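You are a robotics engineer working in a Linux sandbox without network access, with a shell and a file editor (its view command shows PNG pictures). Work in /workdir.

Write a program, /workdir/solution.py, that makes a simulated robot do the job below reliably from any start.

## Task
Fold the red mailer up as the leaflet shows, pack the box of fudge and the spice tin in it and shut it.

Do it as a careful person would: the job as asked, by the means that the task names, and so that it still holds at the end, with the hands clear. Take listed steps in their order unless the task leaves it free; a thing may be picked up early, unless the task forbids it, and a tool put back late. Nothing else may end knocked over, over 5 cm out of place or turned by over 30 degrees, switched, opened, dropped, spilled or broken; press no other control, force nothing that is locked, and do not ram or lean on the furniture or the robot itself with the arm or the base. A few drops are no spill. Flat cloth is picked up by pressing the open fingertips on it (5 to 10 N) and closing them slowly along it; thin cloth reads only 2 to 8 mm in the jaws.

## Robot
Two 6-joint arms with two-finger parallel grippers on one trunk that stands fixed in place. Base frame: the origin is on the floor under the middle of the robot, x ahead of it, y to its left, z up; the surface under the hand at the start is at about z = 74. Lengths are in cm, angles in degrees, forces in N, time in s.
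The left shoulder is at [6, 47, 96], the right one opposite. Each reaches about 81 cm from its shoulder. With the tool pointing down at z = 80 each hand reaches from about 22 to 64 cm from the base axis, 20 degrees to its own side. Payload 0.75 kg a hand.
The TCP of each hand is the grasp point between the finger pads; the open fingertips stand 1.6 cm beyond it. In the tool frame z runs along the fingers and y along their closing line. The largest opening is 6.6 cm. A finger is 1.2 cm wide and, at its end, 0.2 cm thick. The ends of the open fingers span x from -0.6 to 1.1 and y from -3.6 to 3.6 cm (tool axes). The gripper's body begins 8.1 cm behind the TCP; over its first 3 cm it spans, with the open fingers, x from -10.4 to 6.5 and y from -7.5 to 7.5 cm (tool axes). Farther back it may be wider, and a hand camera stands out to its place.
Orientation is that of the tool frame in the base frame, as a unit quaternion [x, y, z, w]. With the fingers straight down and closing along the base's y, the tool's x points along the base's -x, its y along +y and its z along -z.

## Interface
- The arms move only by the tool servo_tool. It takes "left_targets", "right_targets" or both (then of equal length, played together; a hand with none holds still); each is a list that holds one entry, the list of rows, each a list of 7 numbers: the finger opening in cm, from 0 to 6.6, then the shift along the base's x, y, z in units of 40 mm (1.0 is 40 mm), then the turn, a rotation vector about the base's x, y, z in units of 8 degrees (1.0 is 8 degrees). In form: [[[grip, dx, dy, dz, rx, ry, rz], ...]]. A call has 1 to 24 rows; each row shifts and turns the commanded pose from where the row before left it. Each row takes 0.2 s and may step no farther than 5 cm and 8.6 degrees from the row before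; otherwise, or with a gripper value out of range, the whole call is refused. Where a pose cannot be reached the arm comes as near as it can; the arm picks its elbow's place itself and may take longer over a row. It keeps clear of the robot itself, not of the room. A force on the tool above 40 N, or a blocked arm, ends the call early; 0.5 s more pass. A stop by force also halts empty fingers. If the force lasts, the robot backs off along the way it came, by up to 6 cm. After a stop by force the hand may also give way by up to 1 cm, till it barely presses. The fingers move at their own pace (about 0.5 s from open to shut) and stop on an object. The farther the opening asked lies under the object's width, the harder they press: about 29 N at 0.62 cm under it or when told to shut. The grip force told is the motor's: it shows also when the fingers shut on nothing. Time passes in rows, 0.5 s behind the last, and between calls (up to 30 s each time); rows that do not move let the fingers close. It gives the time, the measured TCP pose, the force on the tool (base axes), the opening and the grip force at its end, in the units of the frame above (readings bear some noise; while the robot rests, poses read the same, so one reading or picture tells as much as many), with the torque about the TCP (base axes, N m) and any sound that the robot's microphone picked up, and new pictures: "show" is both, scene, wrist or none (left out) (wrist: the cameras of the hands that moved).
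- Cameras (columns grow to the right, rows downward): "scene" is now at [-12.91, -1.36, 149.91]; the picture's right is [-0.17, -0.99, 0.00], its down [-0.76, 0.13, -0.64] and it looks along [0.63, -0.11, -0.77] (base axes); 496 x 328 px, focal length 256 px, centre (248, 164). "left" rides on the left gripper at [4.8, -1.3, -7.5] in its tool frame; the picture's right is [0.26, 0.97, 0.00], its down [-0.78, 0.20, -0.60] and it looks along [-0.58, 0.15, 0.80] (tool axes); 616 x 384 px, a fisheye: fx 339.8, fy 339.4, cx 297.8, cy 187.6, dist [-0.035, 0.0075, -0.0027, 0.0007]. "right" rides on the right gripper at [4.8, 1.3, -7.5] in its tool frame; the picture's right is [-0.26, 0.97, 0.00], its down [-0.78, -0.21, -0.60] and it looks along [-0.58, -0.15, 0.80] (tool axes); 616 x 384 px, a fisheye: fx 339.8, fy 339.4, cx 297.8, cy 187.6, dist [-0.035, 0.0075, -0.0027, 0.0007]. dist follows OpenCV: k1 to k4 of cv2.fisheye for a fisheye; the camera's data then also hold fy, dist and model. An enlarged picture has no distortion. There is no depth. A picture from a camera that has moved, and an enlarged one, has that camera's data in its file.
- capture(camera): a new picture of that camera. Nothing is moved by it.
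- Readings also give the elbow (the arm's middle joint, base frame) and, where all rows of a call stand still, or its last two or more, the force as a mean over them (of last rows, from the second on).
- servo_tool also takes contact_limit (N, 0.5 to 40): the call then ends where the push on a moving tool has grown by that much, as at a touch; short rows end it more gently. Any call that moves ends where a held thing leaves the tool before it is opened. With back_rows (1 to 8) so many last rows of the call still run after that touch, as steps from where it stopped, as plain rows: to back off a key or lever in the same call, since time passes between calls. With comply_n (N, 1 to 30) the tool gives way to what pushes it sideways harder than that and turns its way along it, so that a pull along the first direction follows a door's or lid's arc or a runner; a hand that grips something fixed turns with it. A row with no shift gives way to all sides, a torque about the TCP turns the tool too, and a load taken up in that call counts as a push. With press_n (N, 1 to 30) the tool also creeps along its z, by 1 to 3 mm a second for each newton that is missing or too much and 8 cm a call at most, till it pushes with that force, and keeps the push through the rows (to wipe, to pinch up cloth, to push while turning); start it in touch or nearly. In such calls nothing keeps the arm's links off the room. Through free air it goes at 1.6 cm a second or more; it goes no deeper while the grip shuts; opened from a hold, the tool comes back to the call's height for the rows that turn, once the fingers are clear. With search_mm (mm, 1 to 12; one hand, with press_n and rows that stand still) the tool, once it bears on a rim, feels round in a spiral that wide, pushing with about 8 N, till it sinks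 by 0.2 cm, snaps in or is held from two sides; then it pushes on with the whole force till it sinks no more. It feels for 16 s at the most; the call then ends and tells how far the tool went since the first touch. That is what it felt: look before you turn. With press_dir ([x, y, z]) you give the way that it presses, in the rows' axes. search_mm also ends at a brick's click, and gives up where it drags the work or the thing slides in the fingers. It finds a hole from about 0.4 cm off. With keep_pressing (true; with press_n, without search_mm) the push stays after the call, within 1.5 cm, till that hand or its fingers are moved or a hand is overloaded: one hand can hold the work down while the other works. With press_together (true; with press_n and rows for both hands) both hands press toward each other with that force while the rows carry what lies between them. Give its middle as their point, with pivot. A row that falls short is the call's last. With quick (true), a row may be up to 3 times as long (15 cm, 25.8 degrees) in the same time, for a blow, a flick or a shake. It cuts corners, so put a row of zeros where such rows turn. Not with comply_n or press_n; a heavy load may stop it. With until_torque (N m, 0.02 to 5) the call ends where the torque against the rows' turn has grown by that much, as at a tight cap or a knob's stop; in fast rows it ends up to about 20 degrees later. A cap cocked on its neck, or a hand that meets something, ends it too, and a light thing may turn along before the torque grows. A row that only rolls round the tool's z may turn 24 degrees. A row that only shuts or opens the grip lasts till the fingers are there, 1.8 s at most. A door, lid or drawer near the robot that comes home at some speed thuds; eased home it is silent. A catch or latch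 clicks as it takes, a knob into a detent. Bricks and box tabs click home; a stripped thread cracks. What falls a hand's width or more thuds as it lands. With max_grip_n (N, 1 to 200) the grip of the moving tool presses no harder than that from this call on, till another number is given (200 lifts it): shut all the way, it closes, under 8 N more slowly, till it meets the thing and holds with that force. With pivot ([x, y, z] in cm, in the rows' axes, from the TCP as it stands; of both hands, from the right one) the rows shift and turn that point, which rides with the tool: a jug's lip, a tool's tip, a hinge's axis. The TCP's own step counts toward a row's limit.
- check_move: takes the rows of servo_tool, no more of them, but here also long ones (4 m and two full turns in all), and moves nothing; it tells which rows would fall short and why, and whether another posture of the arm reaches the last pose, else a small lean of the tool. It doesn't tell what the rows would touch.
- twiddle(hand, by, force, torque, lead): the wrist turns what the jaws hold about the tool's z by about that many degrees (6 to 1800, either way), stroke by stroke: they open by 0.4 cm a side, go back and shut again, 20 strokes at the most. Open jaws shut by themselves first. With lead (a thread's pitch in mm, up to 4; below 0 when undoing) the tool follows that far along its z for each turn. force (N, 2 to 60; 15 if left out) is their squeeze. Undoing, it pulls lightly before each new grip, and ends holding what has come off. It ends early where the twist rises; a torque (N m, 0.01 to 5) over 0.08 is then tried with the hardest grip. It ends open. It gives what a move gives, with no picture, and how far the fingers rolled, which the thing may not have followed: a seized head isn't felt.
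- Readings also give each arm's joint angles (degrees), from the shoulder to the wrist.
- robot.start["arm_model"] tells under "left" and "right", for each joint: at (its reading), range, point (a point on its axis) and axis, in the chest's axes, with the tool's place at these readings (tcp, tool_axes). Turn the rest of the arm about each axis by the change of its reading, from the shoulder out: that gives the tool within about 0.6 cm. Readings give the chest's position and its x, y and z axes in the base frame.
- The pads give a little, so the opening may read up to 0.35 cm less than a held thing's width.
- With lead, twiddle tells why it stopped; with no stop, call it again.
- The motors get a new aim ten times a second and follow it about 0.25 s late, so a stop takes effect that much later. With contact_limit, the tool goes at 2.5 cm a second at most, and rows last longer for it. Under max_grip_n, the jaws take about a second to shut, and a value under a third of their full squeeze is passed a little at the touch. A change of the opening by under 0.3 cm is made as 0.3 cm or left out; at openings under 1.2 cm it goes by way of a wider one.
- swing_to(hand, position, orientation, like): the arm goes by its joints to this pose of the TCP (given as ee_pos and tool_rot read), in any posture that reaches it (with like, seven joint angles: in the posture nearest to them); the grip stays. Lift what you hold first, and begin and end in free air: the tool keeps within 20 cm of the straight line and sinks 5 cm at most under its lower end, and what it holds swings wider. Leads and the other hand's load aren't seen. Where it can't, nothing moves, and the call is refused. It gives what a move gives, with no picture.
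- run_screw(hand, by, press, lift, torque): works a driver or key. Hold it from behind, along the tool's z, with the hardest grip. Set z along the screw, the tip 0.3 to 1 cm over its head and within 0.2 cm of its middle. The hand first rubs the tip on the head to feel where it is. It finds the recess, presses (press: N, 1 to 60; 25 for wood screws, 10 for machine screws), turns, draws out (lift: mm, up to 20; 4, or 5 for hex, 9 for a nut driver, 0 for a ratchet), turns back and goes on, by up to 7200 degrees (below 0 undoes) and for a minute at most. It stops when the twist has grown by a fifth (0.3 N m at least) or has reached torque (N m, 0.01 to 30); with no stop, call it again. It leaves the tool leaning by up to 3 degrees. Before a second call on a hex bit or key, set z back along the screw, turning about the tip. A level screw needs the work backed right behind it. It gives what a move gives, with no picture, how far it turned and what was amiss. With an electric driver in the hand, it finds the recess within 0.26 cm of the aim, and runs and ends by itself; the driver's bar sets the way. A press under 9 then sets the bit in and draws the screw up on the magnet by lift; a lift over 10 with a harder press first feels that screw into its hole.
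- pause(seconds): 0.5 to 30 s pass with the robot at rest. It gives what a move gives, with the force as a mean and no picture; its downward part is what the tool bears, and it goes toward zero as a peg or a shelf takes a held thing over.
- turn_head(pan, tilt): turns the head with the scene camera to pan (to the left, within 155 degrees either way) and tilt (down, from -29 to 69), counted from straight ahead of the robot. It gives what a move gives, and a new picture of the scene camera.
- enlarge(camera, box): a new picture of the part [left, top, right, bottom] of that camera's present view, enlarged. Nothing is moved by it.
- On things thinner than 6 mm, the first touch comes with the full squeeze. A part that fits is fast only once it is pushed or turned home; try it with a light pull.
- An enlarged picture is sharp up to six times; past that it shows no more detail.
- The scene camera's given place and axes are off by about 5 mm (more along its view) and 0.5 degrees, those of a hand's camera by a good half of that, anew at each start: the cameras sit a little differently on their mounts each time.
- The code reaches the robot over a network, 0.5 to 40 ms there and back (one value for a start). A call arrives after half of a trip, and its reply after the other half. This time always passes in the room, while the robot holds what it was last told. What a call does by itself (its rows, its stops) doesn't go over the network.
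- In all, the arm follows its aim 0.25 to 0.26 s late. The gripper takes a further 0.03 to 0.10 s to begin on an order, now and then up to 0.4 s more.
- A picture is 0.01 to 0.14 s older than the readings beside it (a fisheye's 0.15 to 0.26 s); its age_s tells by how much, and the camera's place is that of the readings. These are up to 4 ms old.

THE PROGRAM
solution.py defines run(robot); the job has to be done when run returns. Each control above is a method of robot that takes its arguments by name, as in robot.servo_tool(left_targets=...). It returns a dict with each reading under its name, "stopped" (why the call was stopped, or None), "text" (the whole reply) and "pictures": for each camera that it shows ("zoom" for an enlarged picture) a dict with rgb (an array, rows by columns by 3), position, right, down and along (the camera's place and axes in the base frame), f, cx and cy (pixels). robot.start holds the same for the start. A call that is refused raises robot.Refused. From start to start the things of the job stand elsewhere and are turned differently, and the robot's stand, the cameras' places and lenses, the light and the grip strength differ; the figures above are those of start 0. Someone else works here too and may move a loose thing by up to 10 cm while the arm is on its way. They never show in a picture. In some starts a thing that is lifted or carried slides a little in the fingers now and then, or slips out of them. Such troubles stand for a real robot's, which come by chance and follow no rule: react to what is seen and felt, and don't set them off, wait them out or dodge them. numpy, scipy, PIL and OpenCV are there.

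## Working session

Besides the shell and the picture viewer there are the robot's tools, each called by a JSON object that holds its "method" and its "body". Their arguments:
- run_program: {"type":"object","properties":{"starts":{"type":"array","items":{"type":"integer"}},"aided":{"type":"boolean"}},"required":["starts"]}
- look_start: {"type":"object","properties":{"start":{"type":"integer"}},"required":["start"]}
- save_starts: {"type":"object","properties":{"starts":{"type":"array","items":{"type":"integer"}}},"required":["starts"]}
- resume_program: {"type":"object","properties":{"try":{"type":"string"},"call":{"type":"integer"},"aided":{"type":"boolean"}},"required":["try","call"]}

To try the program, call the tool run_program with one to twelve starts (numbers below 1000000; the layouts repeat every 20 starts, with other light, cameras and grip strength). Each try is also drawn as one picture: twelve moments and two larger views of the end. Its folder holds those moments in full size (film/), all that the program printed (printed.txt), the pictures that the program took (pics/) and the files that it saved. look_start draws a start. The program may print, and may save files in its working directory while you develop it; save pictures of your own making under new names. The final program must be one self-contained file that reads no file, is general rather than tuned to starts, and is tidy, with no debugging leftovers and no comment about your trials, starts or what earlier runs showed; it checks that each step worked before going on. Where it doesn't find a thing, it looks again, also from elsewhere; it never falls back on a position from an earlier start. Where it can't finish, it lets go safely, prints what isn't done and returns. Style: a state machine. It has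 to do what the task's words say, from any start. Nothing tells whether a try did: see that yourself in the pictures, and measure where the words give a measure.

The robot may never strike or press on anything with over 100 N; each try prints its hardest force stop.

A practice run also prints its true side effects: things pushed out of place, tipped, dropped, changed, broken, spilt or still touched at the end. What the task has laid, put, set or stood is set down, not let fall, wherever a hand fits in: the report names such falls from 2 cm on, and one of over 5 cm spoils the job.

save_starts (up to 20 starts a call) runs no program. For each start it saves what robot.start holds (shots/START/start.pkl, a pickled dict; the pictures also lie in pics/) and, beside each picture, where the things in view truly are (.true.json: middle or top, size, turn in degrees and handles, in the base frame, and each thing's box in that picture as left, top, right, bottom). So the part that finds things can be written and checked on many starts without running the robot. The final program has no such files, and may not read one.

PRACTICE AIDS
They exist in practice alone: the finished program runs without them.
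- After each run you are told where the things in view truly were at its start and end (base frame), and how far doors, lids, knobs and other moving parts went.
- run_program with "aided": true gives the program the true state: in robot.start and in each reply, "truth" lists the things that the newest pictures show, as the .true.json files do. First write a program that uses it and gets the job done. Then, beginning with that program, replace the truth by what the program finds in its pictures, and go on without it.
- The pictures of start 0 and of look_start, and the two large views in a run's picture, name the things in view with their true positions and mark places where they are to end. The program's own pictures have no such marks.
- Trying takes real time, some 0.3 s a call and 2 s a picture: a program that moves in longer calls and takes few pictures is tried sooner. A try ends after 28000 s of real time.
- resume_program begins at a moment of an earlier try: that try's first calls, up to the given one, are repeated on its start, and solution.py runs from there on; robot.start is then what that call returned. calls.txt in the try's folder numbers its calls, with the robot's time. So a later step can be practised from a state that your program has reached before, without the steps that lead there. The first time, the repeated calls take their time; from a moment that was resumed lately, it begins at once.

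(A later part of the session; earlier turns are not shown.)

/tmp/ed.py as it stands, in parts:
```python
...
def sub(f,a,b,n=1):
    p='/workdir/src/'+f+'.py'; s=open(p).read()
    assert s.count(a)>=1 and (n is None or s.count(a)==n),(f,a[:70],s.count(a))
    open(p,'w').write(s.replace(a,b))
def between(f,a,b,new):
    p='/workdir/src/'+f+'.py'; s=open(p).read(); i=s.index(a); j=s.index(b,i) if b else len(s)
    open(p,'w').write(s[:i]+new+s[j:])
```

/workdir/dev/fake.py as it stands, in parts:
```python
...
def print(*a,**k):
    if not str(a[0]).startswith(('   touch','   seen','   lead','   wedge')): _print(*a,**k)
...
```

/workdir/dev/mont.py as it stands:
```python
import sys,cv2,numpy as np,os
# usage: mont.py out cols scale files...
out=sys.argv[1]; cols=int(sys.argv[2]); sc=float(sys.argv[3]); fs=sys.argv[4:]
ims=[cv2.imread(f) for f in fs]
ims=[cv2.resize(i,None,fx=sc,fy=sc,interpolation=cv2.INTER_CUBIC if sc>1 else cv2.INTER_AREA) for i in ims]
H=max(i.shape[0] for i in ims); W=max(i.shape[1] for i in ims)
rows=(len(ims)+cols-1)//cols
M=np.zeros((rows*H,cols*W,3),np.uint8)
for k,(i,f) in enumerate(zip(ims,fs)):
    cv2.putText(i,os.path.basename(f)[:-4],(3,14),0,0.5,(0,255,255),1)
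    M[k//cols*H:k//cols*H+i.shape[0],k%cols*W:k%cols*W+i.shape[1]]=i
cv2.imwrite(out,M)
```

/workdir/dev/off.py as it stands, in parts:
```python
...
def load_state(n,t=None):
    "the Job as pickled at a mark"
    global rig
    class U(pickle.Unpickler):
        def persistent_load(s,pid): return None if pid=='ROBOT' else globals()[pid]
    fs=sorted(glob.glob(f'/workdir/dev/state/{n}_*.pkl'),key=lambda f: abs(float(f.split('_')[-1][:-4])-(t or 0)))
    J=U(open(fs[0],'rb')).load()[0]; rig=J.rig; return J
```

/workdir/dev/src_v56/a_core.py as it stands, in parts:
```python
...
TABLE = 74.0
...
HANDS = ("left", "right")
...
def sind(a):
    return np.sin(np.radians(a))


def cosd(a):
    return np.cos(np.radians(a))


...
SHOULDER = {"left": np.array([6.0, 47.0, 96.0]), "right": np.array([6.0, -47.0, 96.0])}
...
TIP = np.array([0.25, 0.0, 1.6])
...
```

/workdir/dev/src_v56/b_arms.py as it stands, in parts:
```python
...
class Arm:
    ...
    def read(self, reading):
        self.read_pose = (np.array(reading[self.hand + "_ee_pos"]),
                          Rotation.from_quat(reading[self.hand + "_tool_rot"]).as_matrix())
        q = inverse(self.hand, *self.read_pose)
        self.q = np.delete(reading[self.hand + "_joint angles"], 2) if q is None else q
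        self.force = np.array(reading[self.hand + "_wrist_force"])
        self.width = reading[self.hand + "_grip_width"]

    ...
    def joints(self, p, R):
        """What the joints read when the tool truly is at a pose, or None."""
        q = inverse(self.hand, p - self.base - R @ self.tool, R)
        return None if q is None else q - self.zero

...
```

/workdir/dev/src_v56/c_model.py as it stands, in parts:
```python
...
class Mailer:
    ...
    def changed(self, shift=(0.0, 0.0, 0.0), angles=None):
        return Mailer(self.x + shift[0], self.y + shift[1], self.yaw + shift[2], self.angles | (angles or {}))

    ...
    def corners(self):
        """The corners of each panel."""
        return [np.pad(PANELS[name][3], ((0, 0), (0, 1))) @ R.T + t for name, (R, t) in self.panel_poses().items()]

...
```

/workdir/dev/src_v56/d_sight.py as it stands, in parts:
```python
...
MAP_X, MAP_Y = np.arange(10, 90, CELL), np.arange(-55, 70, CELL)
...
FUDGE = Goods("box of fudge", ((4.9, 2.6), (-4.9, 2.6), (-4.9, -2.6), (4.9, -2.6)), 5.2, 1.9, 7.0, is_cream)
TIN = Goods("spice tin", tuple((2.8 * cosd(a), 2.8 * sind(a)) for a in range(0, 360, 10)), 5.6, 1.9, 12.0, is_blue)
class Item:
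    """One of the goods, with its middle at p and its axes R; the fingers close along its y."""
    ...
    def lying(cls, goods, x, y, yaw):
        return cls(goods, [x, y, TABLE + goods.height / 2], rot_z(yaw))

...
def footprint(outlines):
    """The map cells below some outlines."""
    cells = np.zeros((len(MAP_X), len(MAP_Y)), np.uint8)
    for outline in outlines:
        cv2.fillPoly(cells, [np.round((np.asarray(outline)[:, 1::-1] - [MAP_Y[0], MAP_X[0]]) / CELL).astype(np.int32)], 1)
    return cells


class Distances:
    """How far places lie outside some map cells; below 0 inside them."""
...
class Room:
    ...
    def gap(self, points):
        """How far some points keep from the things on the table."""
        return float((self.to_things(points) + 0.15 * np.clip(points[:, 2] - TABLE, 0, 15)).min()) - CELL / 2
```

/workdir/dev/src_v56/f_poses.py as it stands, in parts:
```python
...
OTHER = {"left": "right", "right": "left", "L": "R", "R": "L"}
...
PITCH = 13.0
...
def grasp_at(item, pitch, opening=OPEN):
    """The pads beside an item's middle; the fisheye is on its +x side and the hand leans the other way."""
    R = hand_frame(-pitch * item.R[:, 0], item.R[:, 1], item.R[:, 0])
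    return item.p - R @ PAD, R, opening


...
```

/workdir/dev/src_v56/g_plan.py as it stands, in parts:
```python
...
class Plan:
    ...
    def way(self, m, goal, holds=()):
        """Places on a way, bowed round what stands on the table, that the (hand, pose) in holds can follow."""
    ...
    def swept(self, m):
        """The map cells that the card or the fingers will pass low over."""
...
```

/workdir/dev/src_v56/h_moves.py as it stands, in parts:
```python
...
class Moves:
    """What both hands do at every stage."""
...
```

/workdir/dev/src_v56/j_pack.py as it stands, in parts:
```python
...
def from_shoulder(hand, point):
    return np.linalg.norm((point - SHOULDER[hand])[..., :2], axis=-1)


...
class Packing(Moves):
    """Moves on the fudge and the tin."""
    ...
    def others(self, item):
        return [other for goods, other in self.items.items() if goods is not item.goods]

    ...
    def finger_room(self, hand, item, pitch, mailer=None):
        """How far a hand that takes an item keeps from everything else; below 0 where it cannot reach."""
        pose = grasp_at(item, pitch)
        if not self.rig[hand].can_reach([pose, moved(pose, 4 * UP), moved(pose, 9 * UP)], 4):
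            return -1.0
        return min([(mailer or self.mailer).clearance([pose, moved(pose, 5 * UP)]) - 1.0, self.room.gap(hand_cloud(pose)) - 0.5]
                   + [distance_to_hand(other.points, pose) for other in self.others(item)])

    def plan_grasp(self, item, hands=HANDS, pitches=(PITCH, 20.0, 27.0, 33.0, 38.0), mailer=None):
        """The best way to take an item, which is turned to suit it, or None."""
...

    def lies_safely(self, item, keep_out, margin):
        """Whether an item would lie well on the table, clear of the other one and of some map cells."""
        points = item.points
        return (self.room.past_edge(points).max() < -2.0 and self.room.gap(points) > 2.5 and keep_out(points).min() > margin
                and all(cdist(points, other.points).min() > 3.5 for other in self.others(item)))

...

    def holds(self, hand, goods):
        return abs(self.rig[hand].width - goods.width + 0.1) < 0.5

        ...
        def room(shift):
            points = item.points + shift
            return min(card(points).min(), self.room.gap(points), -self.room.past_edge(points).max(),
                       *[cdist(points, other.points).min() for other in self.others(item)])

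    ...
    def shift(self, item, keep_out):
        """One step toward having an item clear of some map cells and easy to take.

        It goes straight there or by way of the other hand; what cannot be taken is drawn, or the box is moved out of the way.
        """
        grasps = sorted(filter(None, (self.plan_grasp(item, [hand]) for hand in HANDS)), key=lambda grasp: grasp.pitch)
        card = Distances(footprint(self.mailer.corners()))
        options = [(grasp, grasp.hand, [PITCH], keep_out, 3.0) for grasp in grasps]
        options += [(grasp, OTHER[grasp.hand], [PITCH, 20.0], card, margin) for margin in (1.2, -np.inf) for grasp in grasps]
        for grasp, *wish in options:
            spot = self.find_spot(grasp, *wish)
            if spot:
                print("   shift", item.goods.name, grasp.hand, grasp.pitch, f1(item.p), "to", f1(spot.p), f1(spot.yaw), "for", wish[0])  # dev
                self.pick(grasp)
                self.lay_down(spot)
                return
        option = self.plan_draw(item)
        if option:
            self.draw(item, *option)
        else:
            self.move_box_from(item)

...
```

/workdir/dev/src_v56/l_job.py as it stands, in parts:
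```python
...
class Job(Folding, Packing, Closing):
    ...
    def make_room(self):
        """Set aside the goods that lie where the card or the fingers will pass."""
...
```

{"method": "run_program", "body": {"starts": [1032], "aided": true}}

```text
start 1032: the program ran to its end; ended at 88 s after 56 calls; force stops 0; side effects: none; picture: runs/063_start1032/film.png
truly, at the start (base frame, cm): red mailer middle [41.3, 19.8, 74.1], turned -156.0 degrees; box of fudge middle [25.4, -4.3, 74.9], turned -11.0 degrees; red mailer inside top [41.5, 19.5, 74.3], turned -156.0 degrees; spice tin middle [43.0, -20.5, 74.9], turned -81.0 degrees; red mailer left front ear middle [47.7, 32.1, 74.1], turned to -0.0 degrees (shut 90.0, open 0.0); red mailer right lid wing middle [39.2, 0.1, 74.1], turned to 0.0 degrees (shut 90.0, open 0.0); red mailer front wall middle [37.8, 27.7, 74.1], turned to 0.0 degrees (shut 90.0, open 0.0); red mailer right back ear middle [34.9, 7.6, 74.1], turned to 0.0 degrees (shut 90.0, open 0.0); red mailer left outer wall middle [52.4, 24.8, 74.1], turned to -0.0 degrees (shut 90.0, open 0.0); red mailer left wall top middle [55.6, 26.3, 74.1], turned to 0.0 degrees (shut 90.0, open 0.0); red mailer left inner wall middle [58.8, 27.8, 74.1], turned to 0.0 degrees (shut 90.0, open 0.0); red mailer right inner wall middle [23.8, 11.9, 74.1], turned to 0.0 degrees (shut 90.0, open 0.0); red mailer right wall top middle [27.1, 13.4, 74.1], turned to 0.0 degrees (shut 90.0, open 0.0); red mailer right outer wall middle [30.3, 14.9, 74.1], turned to -0.0 degrees (shut 90.0, open 0.0); red mailer lid middle [48.4, 4.2, 74.1], turned to -0.0 degrees (shut 90.0, open 0.0); red mailer right front ear middle [27.9, 23.1, 74.1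], turned to -0.0 degrees (shut 90.0, open 0.0)
truly, at the end (base frame, cm): red mailer middle [41.3, 19.8, 74.1], turned -156.0 degrees; box of fudge middle [27.9, -4.7, 74.9], turned 83.0 degrees; red mailer inside top [41.5, 19.5, 74.3], turned -156.0 degrees; spice tin middle [43.0, -20.5, 74.9], turned -81.0 degrees; red mailer right lid wing middle [39.2, 0.1, 74.1], turned to 0.0 degrees (shut 90.0, open 0.0); red mailer right back ear middle [34.9, 7.6, 74.1], turned to 0.0 degrees (shut 90.0, open 0.0); red mailer right inner wall middle [23.8, 11.9, 74.1], turned to 0.0 degrees (shut 90.0, open 0.0); red mailer right wall top middle [27.1, 13.4, 74.1], turned to 0.0 degrees (shut 90.0, open 0.0); red mailer right outer wall middle [30.3, 14.9, 74.1], turned to -0.0 degrees (shut 90.0, open 0.0); red mailer lid middle [48.4, 4.2, 74.1], turned to -0.0 degrees (shut 90.0, open 0.0); red mailer back wall middle [44.9, 11.9, 74.1], turned to -0.0 degrees (shut 90.0, open 0.0); red mailer tuck flap middle [51.8, -3.2, 74.1], turned to -0.0 degrees (shut 90.0, open 0.0); red mailer right front ear middle [27.9, 23.1, 74.1], turned to -0.0 degrees (shut 90.0, open 0.0); red mailer front wall middle [37.8, 27.7, 74.1], turned to 0.0 degrees (shut 90.0, open 0.0); red mailer left outer wall middle [52.4, 24.8, 74.1], turned to -0.0 degrees (shut 90.0, open 0.0); red mailer left front ear middle [47.7, 32.1, 74.1], turned to -0.0 degrees (shut 90.0, open 0.0)
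truly, parts that move: red mailer left front ear turns from 90 (shut) to 0 (open) degrees: -0 at the start, -0 to -0 on the way, -0 at the end; red mailer right lid wing turns from 90 (shut) to 0 (open) degrees: 0 at the start, 0 to 0 on the way, 0 at the end; red mailer front wall turns from 90 (shut) to 0 (open) degrees: 0 at the start, 0 to 0 on the way, 0 at the end; red mailer right back ear turns from 90 (shut) to 0 (open) degrees: 0 at the start, 0 to 0 on the way, 0 at the end; red mailer left outer wall turns from 90 (shut) to 0 (open) degrees: -0 at the start, -0 to -0 on the way, -0 at the end; red mailer left wall top turns from 90 (shut) to 0 (open) degrees: 0 at the start, 0 to 0 on the way, 0 at the end; red mailer left inner wall turns from 90 (shut) to 0 (open) degrees: 0 at the start, 0 to 0 on the way, 0 at the end; red mailer right inner wall turns from 90 (shut) to 0 (open) degrees: 0 at the start, 0 to 0 on the way, 0 at the end
```

```bash
cd /workdir; cp dev/final_v56.py solution.py; ls runs/063_start1032; cut -c1-260 runs/063_start1032/log.txt | head -60
```

```text
calls.txt
film
film.png
hang.txt
log.txt
map1.png
map2.png
map3.png
pics
printed.txt
solution.py
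   calibration {'left': np.int64(4), 'right': np.int64(4), 'scene': np.int64(1)}
   search scene box of fudge ('(25.6 -4.3 75.0)', '(168.8)')
   search scene spice tin ('(43.5 -20.5 75.0)', '(0.0)')
surveyed (41.48 19.80 -155.67) (25.6 -4.3 168.8) (43.5 -20.5 0.0) || dge=(25.4, -4.3, 74.9, -11.0, 0) || tin=(43.0, -20.5, 74.9, -81.0, 0) || M=(41.3, 19.8, 74.1, -156.0, 0)
   places {'front wall': '(38 6 -70)2.0', 'left front ear': '(38 6 -80)2.0', 'right front ear': '(38 6 -80)2.0', 'back ears': '(36 4 -90)2.0', 'left side': '(36 4 -85)2.0', 'right side': '(36 4 -85)2.0', 'pack left': '(36 4 -85)2.0', 'pack right': '(34 2 -80)2
   zero (0.8 0.1 0.1 -3.3 -0.3 -1.2)(-0.1 -0.4 0.1) (1.0 -0.0 0.2 -3.4 -0.4 -3.3)(0.0 0.2 -0.1)
#### MARK clear_table t 25.9 call 14 wall 48 cpu 6 (41.5 19.8 -155.7)
places 38,6,-70[2.0] 38,6,-80[2.0] 38,6,-80[2.0] 36,4,-90[2.0] 36,4,-85[2.0] 36,4,-85[2.0] 36,4,-85[2.0] 34,2,-80[2.0] 34,6,-95[2.0]
grasps [('left', 13.0), ('right', 13.0)]
   shift box of fudge left 13.0 (25.6 -4.3 75.0) to (28.0 -5.0 75.0) (-97.1) for right
   height corrected by (-0.09)
   seen (25.58 -4.50 74.95) (169.0) off (-0.07 -0.20 -5.39)
   height corrected by (-0.13)
   seen (25.56 -4.50 74.95) (168.9) off (-0.07 0.08 -2.46)
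on table t=43.0 | l (25.28 -4.35 0.17) e(0.00 0.00 0.00) F(0 1 6) g6.57 | r (31.23 -21.56 19.16) e(0.12 0.32 0.05) F(-1 0 1) g6.60
gripped t=47.4 | l (25.13 -4.10 0.36) e(-0.05 0.00 0.02) F(2 -6 1) g5.10 || dge=(25.5, -3.9, 75.0, -11.0, 0)
set down t=56.0 | l (27.71 -5.20 0.36) e(0.00 0.00 0.00) F(-1 -0 3) g5.10 || dge=(27.8, -4.6, 75.0, 83.0, 1)
transferred t=62.4 | l (27.65 -4.99 9.24) e(0.00 0.00 0.00) F(0 -1 -2) g6.57 || dge=(27.8, -4.6, 74.9, 83.0, 0)
places 38,6,-70[2.0] 38,6,-80[2.0] 38,6,-80[2.0] 36,4,-90[2.0] 36,4,-85[2.0] 36,4,-85[2.0] 36,4,-85[2.0] 34,2,-80[2.0] 34,6,-95[2.0]
grasps [('left', 13.0), ('right', 13.0)]
   shift box of fudge left 13.0 (28.0 -5.0 75.0) to (28.0 -5.0 75.0) (-97.1) for right
   height corrected by (0.18)
   seen (27.91 -4.69 74.95) (-96.9) off (-0.12 0.30 -5.62)
   height corrected by (-0.16)
   seen (27.86 -4.74 74.95) (-96.9) off (0.09 0.04 -2.45)
on table t=72.0 | l (27.73 -4.81 0.21) e(0.00 0.00 0.00) F(-1 4 15) g6.60
gripped t=76.5 | l (27.48 -4.53 0.20) e(-0.24 0.15 -0.03) F(1 -2 0) g5.10 || dge=(27.5, -4.4, 75.0, 83.0, 0)
set down t=82.4 | l (27.91 -4.77 0.23) e(0.00 0.00 0.00) F(1 1 5) g5.10 | r (31.26 -21.54 19.04) e(0.15 0.34 -0.07) F(1 -0 -0) g6.60 || dge=(27.9, -4.7, 75.0, 83.0, 1)
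transferred t=88.5 | l (28.26 -4.52 9.22) e(0.00 0.00 0.00) F(0 0 -2) g6.60 || dge=(27.9, -4.7, 74.9, 83.0, 0)
places 38,6,-70[2.0] 38,6,-80[2.0] 38,6,-80[2.0] 36,4,-90[2.0] 36,4,-85[2.0] 36,4,-85[2.0] 36,4,-85[2.0] 34,2,-80[2.0] 34,6,-95[2.0]
grasps [('left', 13.0), ('right', 13.0)]
Traceback (most recent call last):
  File "solution.py", line 2966, in run
    try: _run(robot)
         ~~~~^^^^^^^
  File "solution.py", line 2907, in run
    J.run(); print('END t',J.rig.time,'calls',CALLS[0],'wall',round(time.time()-T0))
    ~~~~~^^
  File "solution.py", line 2809, in run
    state = state()
  File "solution.py", line 2889, in g
    return f(self)
  File "solution.py", line 2602, in clear_table
    self.make_room()
    ~~~~~~~~~~~~~~^^
  File "solution.py", line 2596, in make_room
    self.shift(min(in_the_way, key=lambda item: from_shoulder("left", item.p)), self.keep_out)
    ~~~~~~~~~~^^^^^^^^^^^^^^^^^^^^^^^^^^^^^^^^^^^^^^^^^^^^^^^^^^^^^^^^^^^^^^^^^^^^^^^^^^^^^^^^
  File "solution.py", line 2950, in _shift2
    if NS[0]>2: raise SystemExit
                ^^^^^^^^^^^^^^^^
SystemExit
```

View /workdir/runs/063_start1032/map1.png

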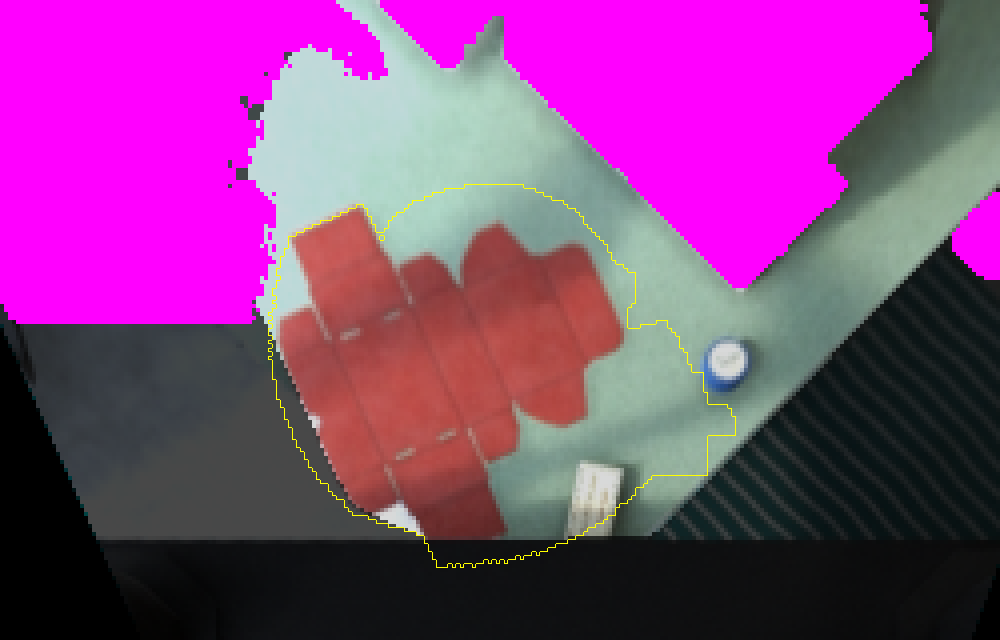

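```bash
cd /workdir; cat dev/off.py; ls dev/state | wc -l; ls dev/state | cut -d_ -f1 | sort -n | uniq | tr '\n' ' '; nproc; grep -h "shift" runs/*_start{12,32,52,72,92,112,132,152,172,192}/log.txt 2>/dev/null | tail -20; grep -n "def grasp_at" -A12 src/f_poses.py; grep -n "PITCH" src/*.py | head -5
```

```text
# offline helper: the sources on a nominal robot
import glob,pickle,itertools,sys,json
exec(''.join(open(f).read() for f in sorted(glob.glob('/workdir/src/[a-y]_*.py'))))
np.set_printoptions(precision=2,suppress=True,linewidth=200)
def f1(v,n=1): return '('+' '.join(f'{x:.{n}f}' for x in np.atleast_1d(v))+')'
class R0: start=pickle.load(open('/workdir/shots/0/start.pkl','rb'))
rig=Rig(R0); rig0=Rig(R0)
import PIL.Image
def load_pic(path):
    d=json.load(open(path+'.json')); d['rgb']=np.array(PIL.Image.open(path+'.png').convert('RGB')); return d
def hand_cam(path,hand,gains=1.0):
    "camera with the arm's calibration applied; the tool pose is got back from the picture's camera pose"
    pic=smoothed(load_pic(path),gains); ref=in_axes(smoothed(R0.start['pictures'][hand]),*rig0[hand].read_pose)
    A=lambda c: np.column_stack([c[k] for k in ('right','down','along')])
    R=A(pic)@A(ref).T; p=pic['position']-R@ref['position']; q=inverse(hand,p,R); rig[hand].q=q
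    return rig[hand].camera(pic,q)
def show_fit(c,item,doubt,out='/tmp/m.png',zoom=1.6):
    global find_edges
    fe=find_edges; last={}
    def spy(cam,*a):
        r=fe(cam,*a); last['r']=r; last['c']=cam; print(len(r[0]),'of',len(a[0]),end='; '); return r
    find_edges=spy; f=fit_item(c,item,doubt); find_edges=fe
    im=cv2.resize(np.clip(last['c']['image'],0,255).astype(np.uint8)[...,::-1].copy(),None,fx=zoom,fy=zoom)
    for it,col in ((item,(255,0,0)),(f,(0,255,255))):
        if it:
            for x in project(c,it.p+it.silhouette(c['position'])[0]@it.R.T): cv2.circle(im,tuple(((x+.5)*zoom).astype(int).tolist()),1,col,-1)
    for x in last['r'][1]: cv2.circle(im,tuple(((x+.5)*zoom).astype(int).tolist()),2,(0,0,255),-1)
    cv2.imwrite(out,im); print(f and (f.p,f.yaw)); return f
def load_state(n,t=None):
    "the Job as pickled at a mark"
    global rig
    class U(pickle.Unpickler):
        def persistent_load(s,pid): return None if pid=='ROBOT' else globals()[pid]
    fs=sorted(glob.glob(f'/workdir/dev/state/{n}_*.pkl'),key=lambda f: abs(float(f.split('_')[-1][:-4])-(t or 0)))
    J=U(open(fs[0],'rb')).load()[0]; rig=J.rig; return J
1228
0.pkl 13 13.pkl 20 21 23 25 28 31 32 33 36 38 40 42 44 46 47 49 51 52 54 57 58 60 63 70 73 75 76 79 98 100 102 104 105 106 107 110 111 112 114 117 121 122 123 125 126 127 129 131 134 135 140 141 144 145 148 149 150 152 153 154 156 157 158 160 161 162 163 164 165 166 167 168 172 178 179 180 183 187 189 190 191 192 193 194 195 196 197 1032 2
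   shift box of fudge right 13.0 (25.7 -4.2 75.0) to (52.0 -35.0 75.0) (-45.4) for right
   shift spice tin right 13.0 (43.5 -20.5 75.0) to (44.0 -25.0 75.0) (60.1) for right
   shift box of fudge right 13.0 (25.6 -4.4 75.0) to (50.0 -33.0 75.0) (-42.3) for right
   shift box of fudge left 13.0 (25.6 -4.4 75.0) to (64.0 41.0 75.0) (54.1) for left
   shift spice tin right 13.0 (43.2 -20.8 74.9) to (46.0 -23.0 75.0) (-29.0) for right
   shift box of fudge right 13.0 (25.5 -4.2 75.0) to (52.0 -35.0 75.0) (-45.4) for right
   shift box of fudge left 13.0 (25.5 -4.2 75.0) to (64.0 41.0 75.0) (54.1) for left
   shift spice tin right 13.0 (43.0 -20.5 75.0) to (46.0 -23.0 75.0) (-29.0) for right
   shift box of fudge left 13.0 (25.5 -4.3 75.0) to (64.0 41.0 75.0) (54.1) for left
   shift spice tin right 13.0 (43.0 -20.5 75.0) to (44.0 -25.0 75.0) (-29.9) for right
203:def grasp_at(item, pitch, opening=OPEN):
204-    """The pads beside an item's middle; the fisheye is on its +x side and the hand leans the other way."""
205-    R = hand_frame(-pitch * item.R[:, 0], item.R[:, 1], item.R[:, 0])
206-    return item.p - R @ PAD, R, opening
207-
208-
209-def packed(m, goods, back=0.0):
210-    """An item just over its place in the box, tilted so that the hand leans away from the near wall."""
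211-    u, v, tilt = PACKED[goods]
212-    return Item(goods, m.at(u, v - back, CARD + goods.height / 2 + 0.4), m.axes @ rot_y(tilt) @ rot_z(90))
src/f_poses.py:34:PITCH = 13.0
src/g_plan.py:62:    packing = [moved(grasp_at(packed(box, goods, back), PITCH, goods.width + 0.7), height * UP)
src/j_pack.py:91:    def plan_grasp(self, item, hands=HANDS, pitches=(PITCH, 20.0, 27.0, 33.0, 38.0), mailer=None):
src/j_pack.py:240:                        and self.plan_grasp(Item(item.goods, item.p + 0.8 * step, item.R), pitches=(PITCH, 27.0))):
src/j_pack.py:276:        options = [(grasp, grasp.hand, [PITCH], keep_out, 3.0) for grasp in grasps]
```

```bash
cd /workdir; cat > dev/t_spot.py <<'E'
exec(open('/workdir/dev/off.py').read())
import time
J=load_state(1032,25.9); ko=Distances(J.plan.swept(J.mailer))
for g,it in J.items.items(): print(g.name,it.p,ko(it.points).min())
def why(item,hand,pitch,far=60):
    spots = np.stack(np.meshgrid(MAP_X[::2], MAP_Y[::2], [TABLE]), -1).reshape(-1, 3)
    spots = spots[(J.room.past_edge(spots) < -3.5) & (from_shoulder(hand, spots) < far)&(ko(spots)>3.5)]
    res=[]
    for spot in spots:
        away = np.degrees(np.arctan2(*(spot - SHOULDER[hand])[1::-1]))
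        for turn in range(-60,61,15):
            p=Item.lying(item.goods,*spot[:2],away+turn); pts=p.points
            a=(-J.room.past_edge(pts).max(),J.room.gap(pts),ko(pts).min(),min(cdist(pts,o.points).min() for o in J.others(item)))
            if a[0]>1 and a[1]>1 and a[2]>1.5 and a[3]>2:
                res.append((spot[0],spot[1],turn,*a,J.finger_room(hand,p,pitch)))
    return np.array(res)
for hand in HANDS:
    r=why(J.items[FUDGE],hand,13.0,64)
    print(hand,len(r))
    if len(r):
        m=np.min(r[:,3:]-[2,2.5,3,3.5,1.5],1); o=np.argsort(-m)[:14]
        print(np.c_[r[o],m[o]])
E
time python3 dev/t_spot.py
```

```text
box of fudge [25.62 -4.3  74.95] -6.999999
spice tin [ 43.5  -20.5   74.95] -0.5
left 1
[[ 67.    29.   -45.     4.3    1.35   1.6   47.07  -1.    -2.5 ]]
right 679
[[ 51.   -33.   -60.     2.1    5.45  11.59   6.42   1.96   0.1 ]
 [ 54.   -36.   -60.     2.1    5.35  15.69  10.81   1.65   0.1 ]
 [ 56.   -37.   -45.     2.1    3.95  17.49  12.44   1.6    0.1 ]
 [ 50.   -32.   -60.     2.1    5.35  10.19   4.98   2.     0.1 ]
 [ 51.   -32.   -45.     2.1    3.75  10.59   5.39   1.81   0.1 ]
 [ 49.   -31.   -60.     2.1    5.05   8.79   3.55   2.11   0.05]
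 [ 57.   -38.   -45.     2.1    4.05  18.89  13.88   1.41  -0.09]
 [ 52.   -34.   -60.     2.1    5.35  12.89   7.87   1.41  -0.09]
 [ 58.   -38.   -30.     2.1    2.65  19.69  14.39   1.41  -0.09]
 [ 50.   -31.   -60.     2.8    4.35   9.39   4.15   1.41  -0.09]
 [ 55.   -36.   -45.     2.1    4.05  16.09  11.01   1.36  -0.14]
 [ 58.   -39.   -45.     2.5    4.35  20.29  15.33   1.36  -0.14]
 [ 53.   -35.   -60.     2.1    5.45  14.29   9.33   1.36  -0.14]
 [ 51.   -32.   -60.     2.8    4.65  10.79   5.61   1.31  -0.19]]
real	0m4.325s
user	0m4.433s
sys	0m0.048s
```

```bash
cd /workdir; python3 - <<'E'
exec(open('/workdir/dev/ed.py').read())
f='j_pack.py'
import inspect
print(open('/workdir/dev/ed.py').read())
E
cat > dev/t_spot2.py <<'E'
exec(open('/workdir/dev/off.py').read())
import time,collections
class U(pickle.Unpickler):
    def persistent_load(s,pid): return None if pid=='ROBOT' else globals()[pid]
def first_state(n):
    f=min(glob.glob(f'/workdir/dev/state/{n}_*.pkl'),key=lambda f: float(f.split('_')[-1][:-4]))
    try: J,tag,_=U(open(f,'rb')).load()
    except Exception as e: return None
    return J if tag=='clear_table' and len(J.items)==2 else None
_print=print; LOG=[]
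def print(*a,**k): pass
_fs=Packing.find_spot
def fs(self,grasp,taker,pitches,keep_out,margin,*thrift):
    r=_fs(self,grasp,taker,pitches,keep_out,margin,*thrift)
    if r: LOG.append(f"{grasp.item.goods.name[-3:]}:{grasp.hand[0]}{'>' if taker!=grasp.hand else ''}{'T'+str(thrift[0]) if thrift and thrift[0] else ''}({r.p[0]:.0f},{r.p[1]:.0f})")
    return r
Packing.find_spot=fs
Packing.pick=lambda s,g: s.items.pop(g.item.goods)
Packing.lay_down=lambda s,spot: s.items.__setitem__(spot.goods,spot)
def fdraw(s,item,hand,way):
    LOG.append('draw'); s.items[item.goods]=Item(item.goods,item.p+(way[-1][0]+way[-1][1]@TIP-way[0][0]-way[0][1]@TIP),item.R)
Packing.draw=fdraw
Packing.find_goods=lambda s: None
Moves.withdraw=lambda *a: None
rng=np.random.default_rng(int(sys.argv[3]) if len(sys.argv)>3 else 0); REPS=int(sys.argv[2]); tot=collections.Counter()
for n in eval(sys.argv[1]):
    J=first_state(n) if glob.glob(f'/workdir/dev/state/{n}_*.pkl') else None
    if not J: continue
    try: J.keep_out=Distances(J.plan.swept(J.mailer))
    except Exception as e: continue
    items=dict(J.items); card=Distances(footprint(J.mailer.corners()))
    for rep in range(REPS):
        J.items=dict(items); LOG.clear(); t0=time.time(); moved_=''
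        if rep:
            g=(FUDGE,TIN)[rng.integers(2)]; it=items[g]
            for _ in range(200):
                a=rng.uniform(0,360); d=rng.uniform(4,10); c=Item.lying(g,it.p[0]+d*cosd(a),it.p[1]+d*sind(a),it.yaw+rng.uniform(-30,30))
                if card(c.points).min()>1 and J.room.gap(c.points)>1 and J.room.past_edge(c.points).max()<-0.5 and all(cdist(c.points,o.points).min()>1 for o in J.others(c)) and c.p[0]>24: J.items[g]=c; moved_=f'{g.name[-3:]}@({c.p[0]:.0f},{c.p[1]:.0f})'; break
        try: J.make_room(); res='ok'
        except Trouble as e: res='FAIL '+str(e)
        tot[res]+=1; tight=any('T' in l for l in LOG); tot['tight']+=tight
        if res!='ok' or tight or len(LOG)>3: _print(n,n%20,moved_,res,' '.join(LOG[:6]),f'{time.time()-t0:.1f}s',flush=True)
_print(tot)
E
(OMP_NUM_THREADS=1 timeout 500 python3 dev/t_spot2.py "range(140,168)" 4 > /tmp/a.txt 2>&1 &  OMP_NUM_THREADS=1 timeout 500 python3 dev/t_spot2.py "[1032,*range(168,200),*range(110,136)]" 4 > /tmp/b.txt 2>&1; wait; cat /tmp/a.txt /tmp/b.txt)
```

```text
import sys
def sub(f,a,b,n=1):
    p='/workdir/src/'+f+'.py'; s=open(p).read()
    assert s.count(a)>=1 and (n is None or s.count(a)==n),(f,a[:70],s.count(a))
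    open(p,'w').write(s.replace(a,b))
def between(f,a,b,new):
    p='/workdir/src/'+f+'.py'; s=open(p).read(); i=s.index(a); j=s.index(b,i) if b else len(s)
    open(p,'w').write(s[:i]+new+s[j:])

149 9 tin@(61,-4) ok dge:l(56,39) draw tin:r>(36,-3) tin:l(30,43) 1.9s
149 9 tin@(48,-10) ok draw dge:l(56,39) tin:r>(36,-3) tin:l(30,43) 1.9s
150 10  ok dge:r>(40,-1) dge:l(50,43) tin:r>(32,-5) tin:l(32,51) 2.0s
150 10 dge@(45,2) FAIL the box of fudge is out of reach  0.2s
150 10 tin@(57,-8) ok dge:r>(40,-1) dge:l(50,43) tin:r>(32,-5) tin:l(32,51) 2.0s
150 10 dge@(48,1) FAIL the box of fudge is out of reach  0.3s
153 13 tin@(63,-2) ok draw tin:r>(40,-1) tin:l(36,37) dge:r(52,-21) 1.7s
157 17 tin@(51,-6) ok dge:r>(32,-5) dge:l(50,47) tin:r>(36,-3) tin:l(34,53) 2.1s
161 1 dge@(44,-10) ok tin:l(46,43) draw dge:r>(36,-3) dge:l(36,45) 1.5s
163 3 tin@(63,-2) ok dge:l(46,43) draw tin:r>(36,-3) tin:l(34,47) 1.6s
166 6 dge@(36,-8) ok dge:r>(32,-5) dge:l(36,37) tin:r>(36,-3) tin:l(50,37) 1.6s
167 7  ok tin:r(52,-17) draw dge:r>(30,-5) dge:l(46,41) 0.9s
167 7 dge@(58,-13) ok tin:r>(30,-5) tin:l(46,39) draw dge:r(56,-17) 1.4s
167 7 dge@(64,-6) ok tin:r(52,-17) draw dge:r>(30,-5) dge:l(46,41) 1.0s
Counter({'ok': 78, 'FAIL the box of fudge is out of reach': 2, 'tight': 0})
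1032 12  FAIL could not make room for the mailer dge:l>(28,-5) dge:l>(28,-5) dge:l>(28,-5) dge:l>(28,-5) dge:l>(28,-5) dge:l>(28,-5) 5.9s
1032 12 tin@(47,-29) FAIL could not make room for the mailer dge:l>(28,-5) dge:l>(28,-5) dge:l>(28,-5) dge:l>(28,-5) dge:l>(28,-5) dge:l>(28,-5) 5.5s
1032 12 tin@(43,-26) FAIL could not make room for the mailer dge:l>(28,-5) dge:l>(28,-5) dge:l>(28,-5) dge:l>(28,-5) dge:l>(28,-5) dge:l>(28,-5) 5.8s
183 3 dge@(39,-7) ok dge:r>(36,-3) dge:l(46,43) tin:r>(36,-3) tin:l(34,47) 1.6s
187 7  ok tin:r(52,-17) draw dge:r>(30,-5) dge:l(46,41) 1.0s
187 7 dge@(59,-4) FAIL the box of fudge is out of reach tin:r(52,-17) 0.6s
190 10  ok dge:r>(40,-1) dge:l(50,43) tin:r>(32,-5) tin:l(32,51) 1.9s
190 10 tin@(54,-9) ok dge:r>(40,-1) dge:l(50,43) tin:r>(32,-5) tin:l(32,51) 2.0s
196 16  ok dge:r>(28,-7) dge:l(32,45) tin:r>(28,-7) tin:l(50,43) 2.0s
196 16 dge@(58,-9) ok tin:r>(28,-7) tin:l(34,43) draw dge:r>(28,-7) dge:l(46,45) 2.1s
196 16 dge@(58,-8) ok tin:r>(28,-7) tin:l(34,43) dge:r>(28,-7) dge:l(46,45) 1.9s
197 17  ok dge:r>(32,-5) dge:l(50,47) tin:r>(36,-3) tin:l(34,53) 2.3s
197 17 dge@(30,-9) ok dge:r>(30,-5) dge:l(50,47) tin:r>(36,-3) tin:l(34,53) 2.1s
197 17 dge@(38,-5) ok dge:r>(36,-3) dge:l(50,47) tin:r>(36,-3) tin:l(34,53) 2.1s
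110 10  ok dge:r>(40,-1) dge:l(48,43) tin:r>(32,-5) tin:l(32,51) 1.8s
110 10 tin@(50,-7) ok draw dge:l(48,43) tin:r>(32,-5) tin:l(32,51) 1.7s
110 10 tin@(57,-9) ok dge:r>(40,-1) dge:l(48,43) tin:r>(32,-5) tin:l(32,51) 1.7s
117 17  ok dge:r>(32,-5) dge:l(50,47) tin:r>(36,-3) tin:l(34,53) 1.8s
126 6 dge@(43,-10) ok dge:r>(40,-1) dge:l(38,37) tin:r>(36,-3) tin:l(50,37) 1.5s
127 7  ok tin:r>(30,-5) tin:l(46,39) draw dge:r>(30,-5) dge:l(34,47) 1.8s
127 7 tin@(45,-17) ok tin:r>(30,-5) tin:l(46,39) draw dge:r>(30,-5) dge:l(34,47) 1.9s
127 7 tin@(46,-9) ok tin:l(46,39) draw dge:r>(30,-5) dge:l(34,47) 1.7s
127 7 dge@(55,-6) ok tin:r>(30,-5) tin:l(46,39) dge:r>(30,-5) dge:l(34,47) 1.7s
129 9 tin@(61,-4) ok dge:l(56,39) draw tin:r>(34,-3) tin:l(30,43) 1.8s
131 11 dge@(44,-27) FAIL could not make room for the mailer tin:r(52,-37) dge:r>(32,-5) dge:l>(32,-5) dge:l>(32,-5) dge:l>(32,-5) dge:l>(32,-5) 5.0s
135 15 tin@(52,-4) ok dge:r>(38,-1) dge:l(52,39) tin:r>(40,-1) tin:l(40,41) 1.3s
Counter({'ok': 123, 'FAIL could not make room for the mailer': 4, 'FAIL the box of fudge is out of reach': 1, 'tight': 0})
```

```bash
cd /workdir; python3 - <<'E'
exec(open('/workdir/dev/ed.py').read())
f='j_pack'
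between(f,'    def lies_safely(','    def holds(self','''    def lies_safely(self, item, keep_out, margin, cut):
        """Whether an item would lie well on the table, clear of the other one and of some map cells, with the usual gaps less a cut."""
        points = item.points
        gaps = [-self.room.past_edge(points).max() - 2.0, self.room.gap(points) - 2.5, keep_out(points).min() - margin]
        return min(gaps) > -cut and all(cdist(points, other.points).min() > 3.5 - cut for other in self.others(item))

    def find_spot(self, grasp, taker, pitches, keep_out, margin, cut=0.0):
        """The nearest place to set a grasped item down from which the hand `taker` can take it again, or None.

        With a cut, narrower and farther places will do, and the search is finer.
        """
        hand, item, pitch = grasp
        start = self.rig[hand].joints(*grasp_at(item, pitch)[:2])
        stride, turns = (2, range(-75, 76, 15)) if cut else (4, range(-60, 61, 30))

        def twist(placed):
            q = self.rig[hand].joints(*grasp_at(placed, pitch)[:2])
            return np.inf if q is None else np.abs(q - start).max()

        spots = np.stack(np.meshgrid(MAP_X[::stride], MAP_Y[::stride], [TABLE]), -1).reshape(-1, 3)
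        reach = np.maximum(from_shoulder(hand, spots), from_shoulder(taker, spots) + 1)
        spots = spots[(self.room.past_edge(spots) < cut - 4.5) & (keep_out(spots) > margin) & (reach < 60 + 4 * cut)]
        for spot in sorted(spots, key=lambda spot: np.linalg.norm(spot - item.p)):
            away = np.degrees(np.arctan2(*(spot - SHOULDER[hand])[1::-1]))
            options = [Item.lying(item.goods, *spot[:2], away + turn) for turn in turns]
            for placed in sorted((option for option in options if self.lies_safely(option, keep_out, margin, cut)), key=twist):
                if self.finger_room(hand, placed, pitch) > 1.5 - 0.6 * cut and self.plan_grasp(placed, [taker], pitches):
                    return placed
        return None

''')
sub(f,'''        options += [(grasp, OTHER[grasp.hand], [PITCH, 20.0], card, margin) for margin in (1.2, -np.inf) for grasp in grasps]
''','''        options += [(grasp, OTHER[grasp.hand], [PITCH, 20.0], card, margin) for margin in (1.2, -np.inf) for grasp in grasps
                    if not any(other.hand != grasp.hand and other.pitch <= 20 for other in grasps)]
        options += [(grasp, grasp.hand, [PITCH, 20.0], keep_out, 3.0, cut) for cut in (0.5, 1.0) for grasp in grasps]
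''')
E
(OMP_NUM_THREADS=1 timeout 500 python3 dev/t_spot2.py "range(140,168)" 4 > /tmp/a.txt 2>&1 &  OMP_NUM_THREADS=1 timeout 500 python3 dev/t_spot2.py "[1032,*range(168,200),*range(110,136)]" 4 > /tmp/b.txt 2>&1; wait; cat /tmp/a.txt /tmp/b.txt | grep "FAIL\|T[01]\|Counter\|Error")
```

```text
150 10 dge@(45,2) FAIL the box of fudge is out of reach  0.2s
150 10 dge@(48,1) FAIL the box of fudge is out of reach  0.3s
Counter({'ok': 78, 'FAIL the box of fudge is out of reach': 2, 'tight': 0})
1032 12  ok dge:rT0.5(48,-28) tin:r(54,-35) 0.6s
1032 12 tin@(47,-29) ok dge:rT0.5(55,-37) 0.7s
1032 12 tin@(43,-26) ok dge:rT0.5(52,-32) 0.6s
187 7 dge@(59,-4) FAIL the box of fudge is out of reach tin:r(52,-17) 0.4s
131 11 dge@(44,-27) ok tin:r(52,-37) dge:r>(32,-5) dge:rT0.5(58,-47) 1.2s
Counter({'ok': 127, 'tight': 4, 'FAIL the box of fudge is out of reach': 1})
```

```bash
cd /workdir; cat > dev/t_spot3.py <<'E'
src=open('/workdir/dev/t_spot2.py').read()
src=src.replace("except Trouble as e: res='FAIL '+str(e)","""except Trouble as e:
            res='FAIL '+str(e); why(J,n,rep)""")
src=src.replace("rng=np.random","""def why(J,n,rep):
    im=np.zeros((len(MAP_X),len(MAP_Y),3),np.uint8); im[J.room.past_edge.values<0]=(120,160,120); im[J.keep_out.values<=0]//=2; im[J.room.to_things.values<=0]=(255,0,255)
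    im[footprint(J.mailer.corners())>0]=(0,0,200)
    for it in J.items.values():
        im[footprint([it.corners])>0]=(255,255,255)
        if J.keep_out(it.points).min()<1: _print('   ',it.goods.name,it.p,round(it.yaw),[round(float(from_shoulder(h,it.p))) for h in HANDS],{h:[round(max(J.finger_room(h,it.changed(np.array([0,0,0,0,0,t])),p) for t in (0,180)),1) for p in (13,20,27,33,38)] for h in HANDS})
    cv2.imwrite(f'/tmp/why_{n}_{rep}.png',cv2.resize(im[::-1,::-1],None,fx=2,fy=2,interpolation=cv2.INTER_NEAREST))
rng=np.random""",1)
exec(src)
E
rm -f /tmp/why_*; (OMP_NUM_THREADS=1 timeout 550 python3 dev/t_spot3.py "range(140,168)" 16 > /tmp/a.txt 2>&1 &  OMP_NUM_THREADS=1 timeout 550 python3 dev/t_spot3.py "[1032,*range(168,200),*range(110,136)]" 10 > /tmp/b.txt 2>&1; wait; cat /tmp/a.txt /tmp/b.txt | grep "FAIL\|^    \|Counter\|Error"); python3 dev/mont.py /tmp/m.png 4 0.7 /tmp/why_*
```

```text
    box of fudge [53.39 -8.83 74.95] 34 [73, 61] {'left': [-1.0, -1.0, -1.0, -1.0, -1.0], 'right': [-1.0, -1.0, -1.0, -1.0, -1.0]}
144 4 dge@(53,-9) FAIL the box of fudge is out of reach tin:r(48,-21) 0.2s
    box of fudge [41.28 -4.9  74.95] 46 [63, 55] {'left': [-1.0, -1.0, -1.0, -1.0, -1.0], 'right': [-1.0, -1.0, -1.0, -1.0, -1.0]}
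    spice tin [54.   -4.5  74.95] 0 [70, 64] {'left': [-1.0, -1.0, -1.0, -1.0, -1.0], 'right': [-1.0, -1.0, 2.0, 0.4, -0.6]}
150 10 dge@(41,-5) FAIL the box of fudge is out of reach  0.1s
    box of fudge [45.55  2.35 74.95] 47 [60, 63] {'left': [-1.0, -1.0, -1.0, -1.0, -1.0], 'right': [-1.0, -1.0, -1.0, -1.0, -1.0]}
    spice tin [54.   -4.5  74.95] 0 [70, 64] {'left': [-1.0, -1.0, -1.0, -1.0, -1.0], 'right': [-1.0, -1.0, 2.1, 1.6, 1.3]}
150 10 dge@(46,2) FAIL the box of fudge is out of reach  0.2s
    box of fudge [45.05  1.85 74.95] 50 [60, 63] {'left': [-1.0, -1.0, -1.0, -1.0, -1.0], 'right': [-1.0, -1.0, -1.0, -1.0, -1.0]}
    spice tin [54.   -4.5  74.95] 0 [70, 64] {'left': [-1.0, -1.0, -1.0, -1.0, -1.0], 'right': [-1.0, -1.0, 2.2, 1.8, 1.2]}
150 10 dge@(45,2) FAIL the box of fudge is out of reach  0.3s
    box of fudge [58.76 -2.18 74.95] 106 [72, 69] {'left': [-1.0, -1.0, -1.0, -1.0, -1.0], 'right': [-1.0, -1.0, -1.0, -1.0, -1.0]}
167 7 dge@(59,-2) FAIL the box of fudge is out of reach tin:r(52,-17) 0.5s
Counter({'ok': 315, 'FAIL the box of fudge is out of reach': 5, 'tight': 0})
    box of fudge [47.52  1.37 74.95] 50 [62, 64] {'left': [-1.0, -1.0, -1.0, -1.0, -1.0], 'right': [-1.0, -1.0, -1.0, -1.0, -1.0]}
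    spice tin [54.5  -4.5  74.95] 0 [71, 64] {'left': [-1.0, -1.0, -1.0, -1.0, -1.0], 'right': [-1.0, -1.0, -1.0, 1.0, 0.8]}
190 10 dge@(48,1) FAIL the box of fudge is out of reach  0.2s
    box of fudge [43.27 -5.91 74.95] 51 [65, 55] {'left': [-1.0, -1.0, -1.0, -1.0, -1.0], 'right': [-1.0, -1.0, -1.0, -1.0, -1.0]}
    spice tin [54.   -4.   74.95] 0 [70, 64] {'left': [-1.0, -1.0, -1.0, -1.0, -1.0], 'right': [-1.0, -1.0, -1.0, 0.8, 0.2]}
110 10 dge@(43,-6) FAIL the box of fudge is out of reach  0.2s
    box of fudge [48.9   2.17 74.95] 47 [62, 65] {'left': [-1.0, -1.0, -1.0, -1.0, -1.0], 'right': [-1.0, -1.0, -1.0, -1.0, -1.0]}
    spice tin [54.   -4.   74.95] 0 [70, 64] {'left': [-1.0, -1.0, -1.0, -1.0, -1.0], 'right': [-1.0, -1.0, -1.0, 0.2, 0.0]}
110 10 dge@(49,2) FAIL the box of fudge is out of reach  0.2s
Counter({'ok': 317, 'tight': 8, 'FAIL the box of fudge is out of reach': 3})
```

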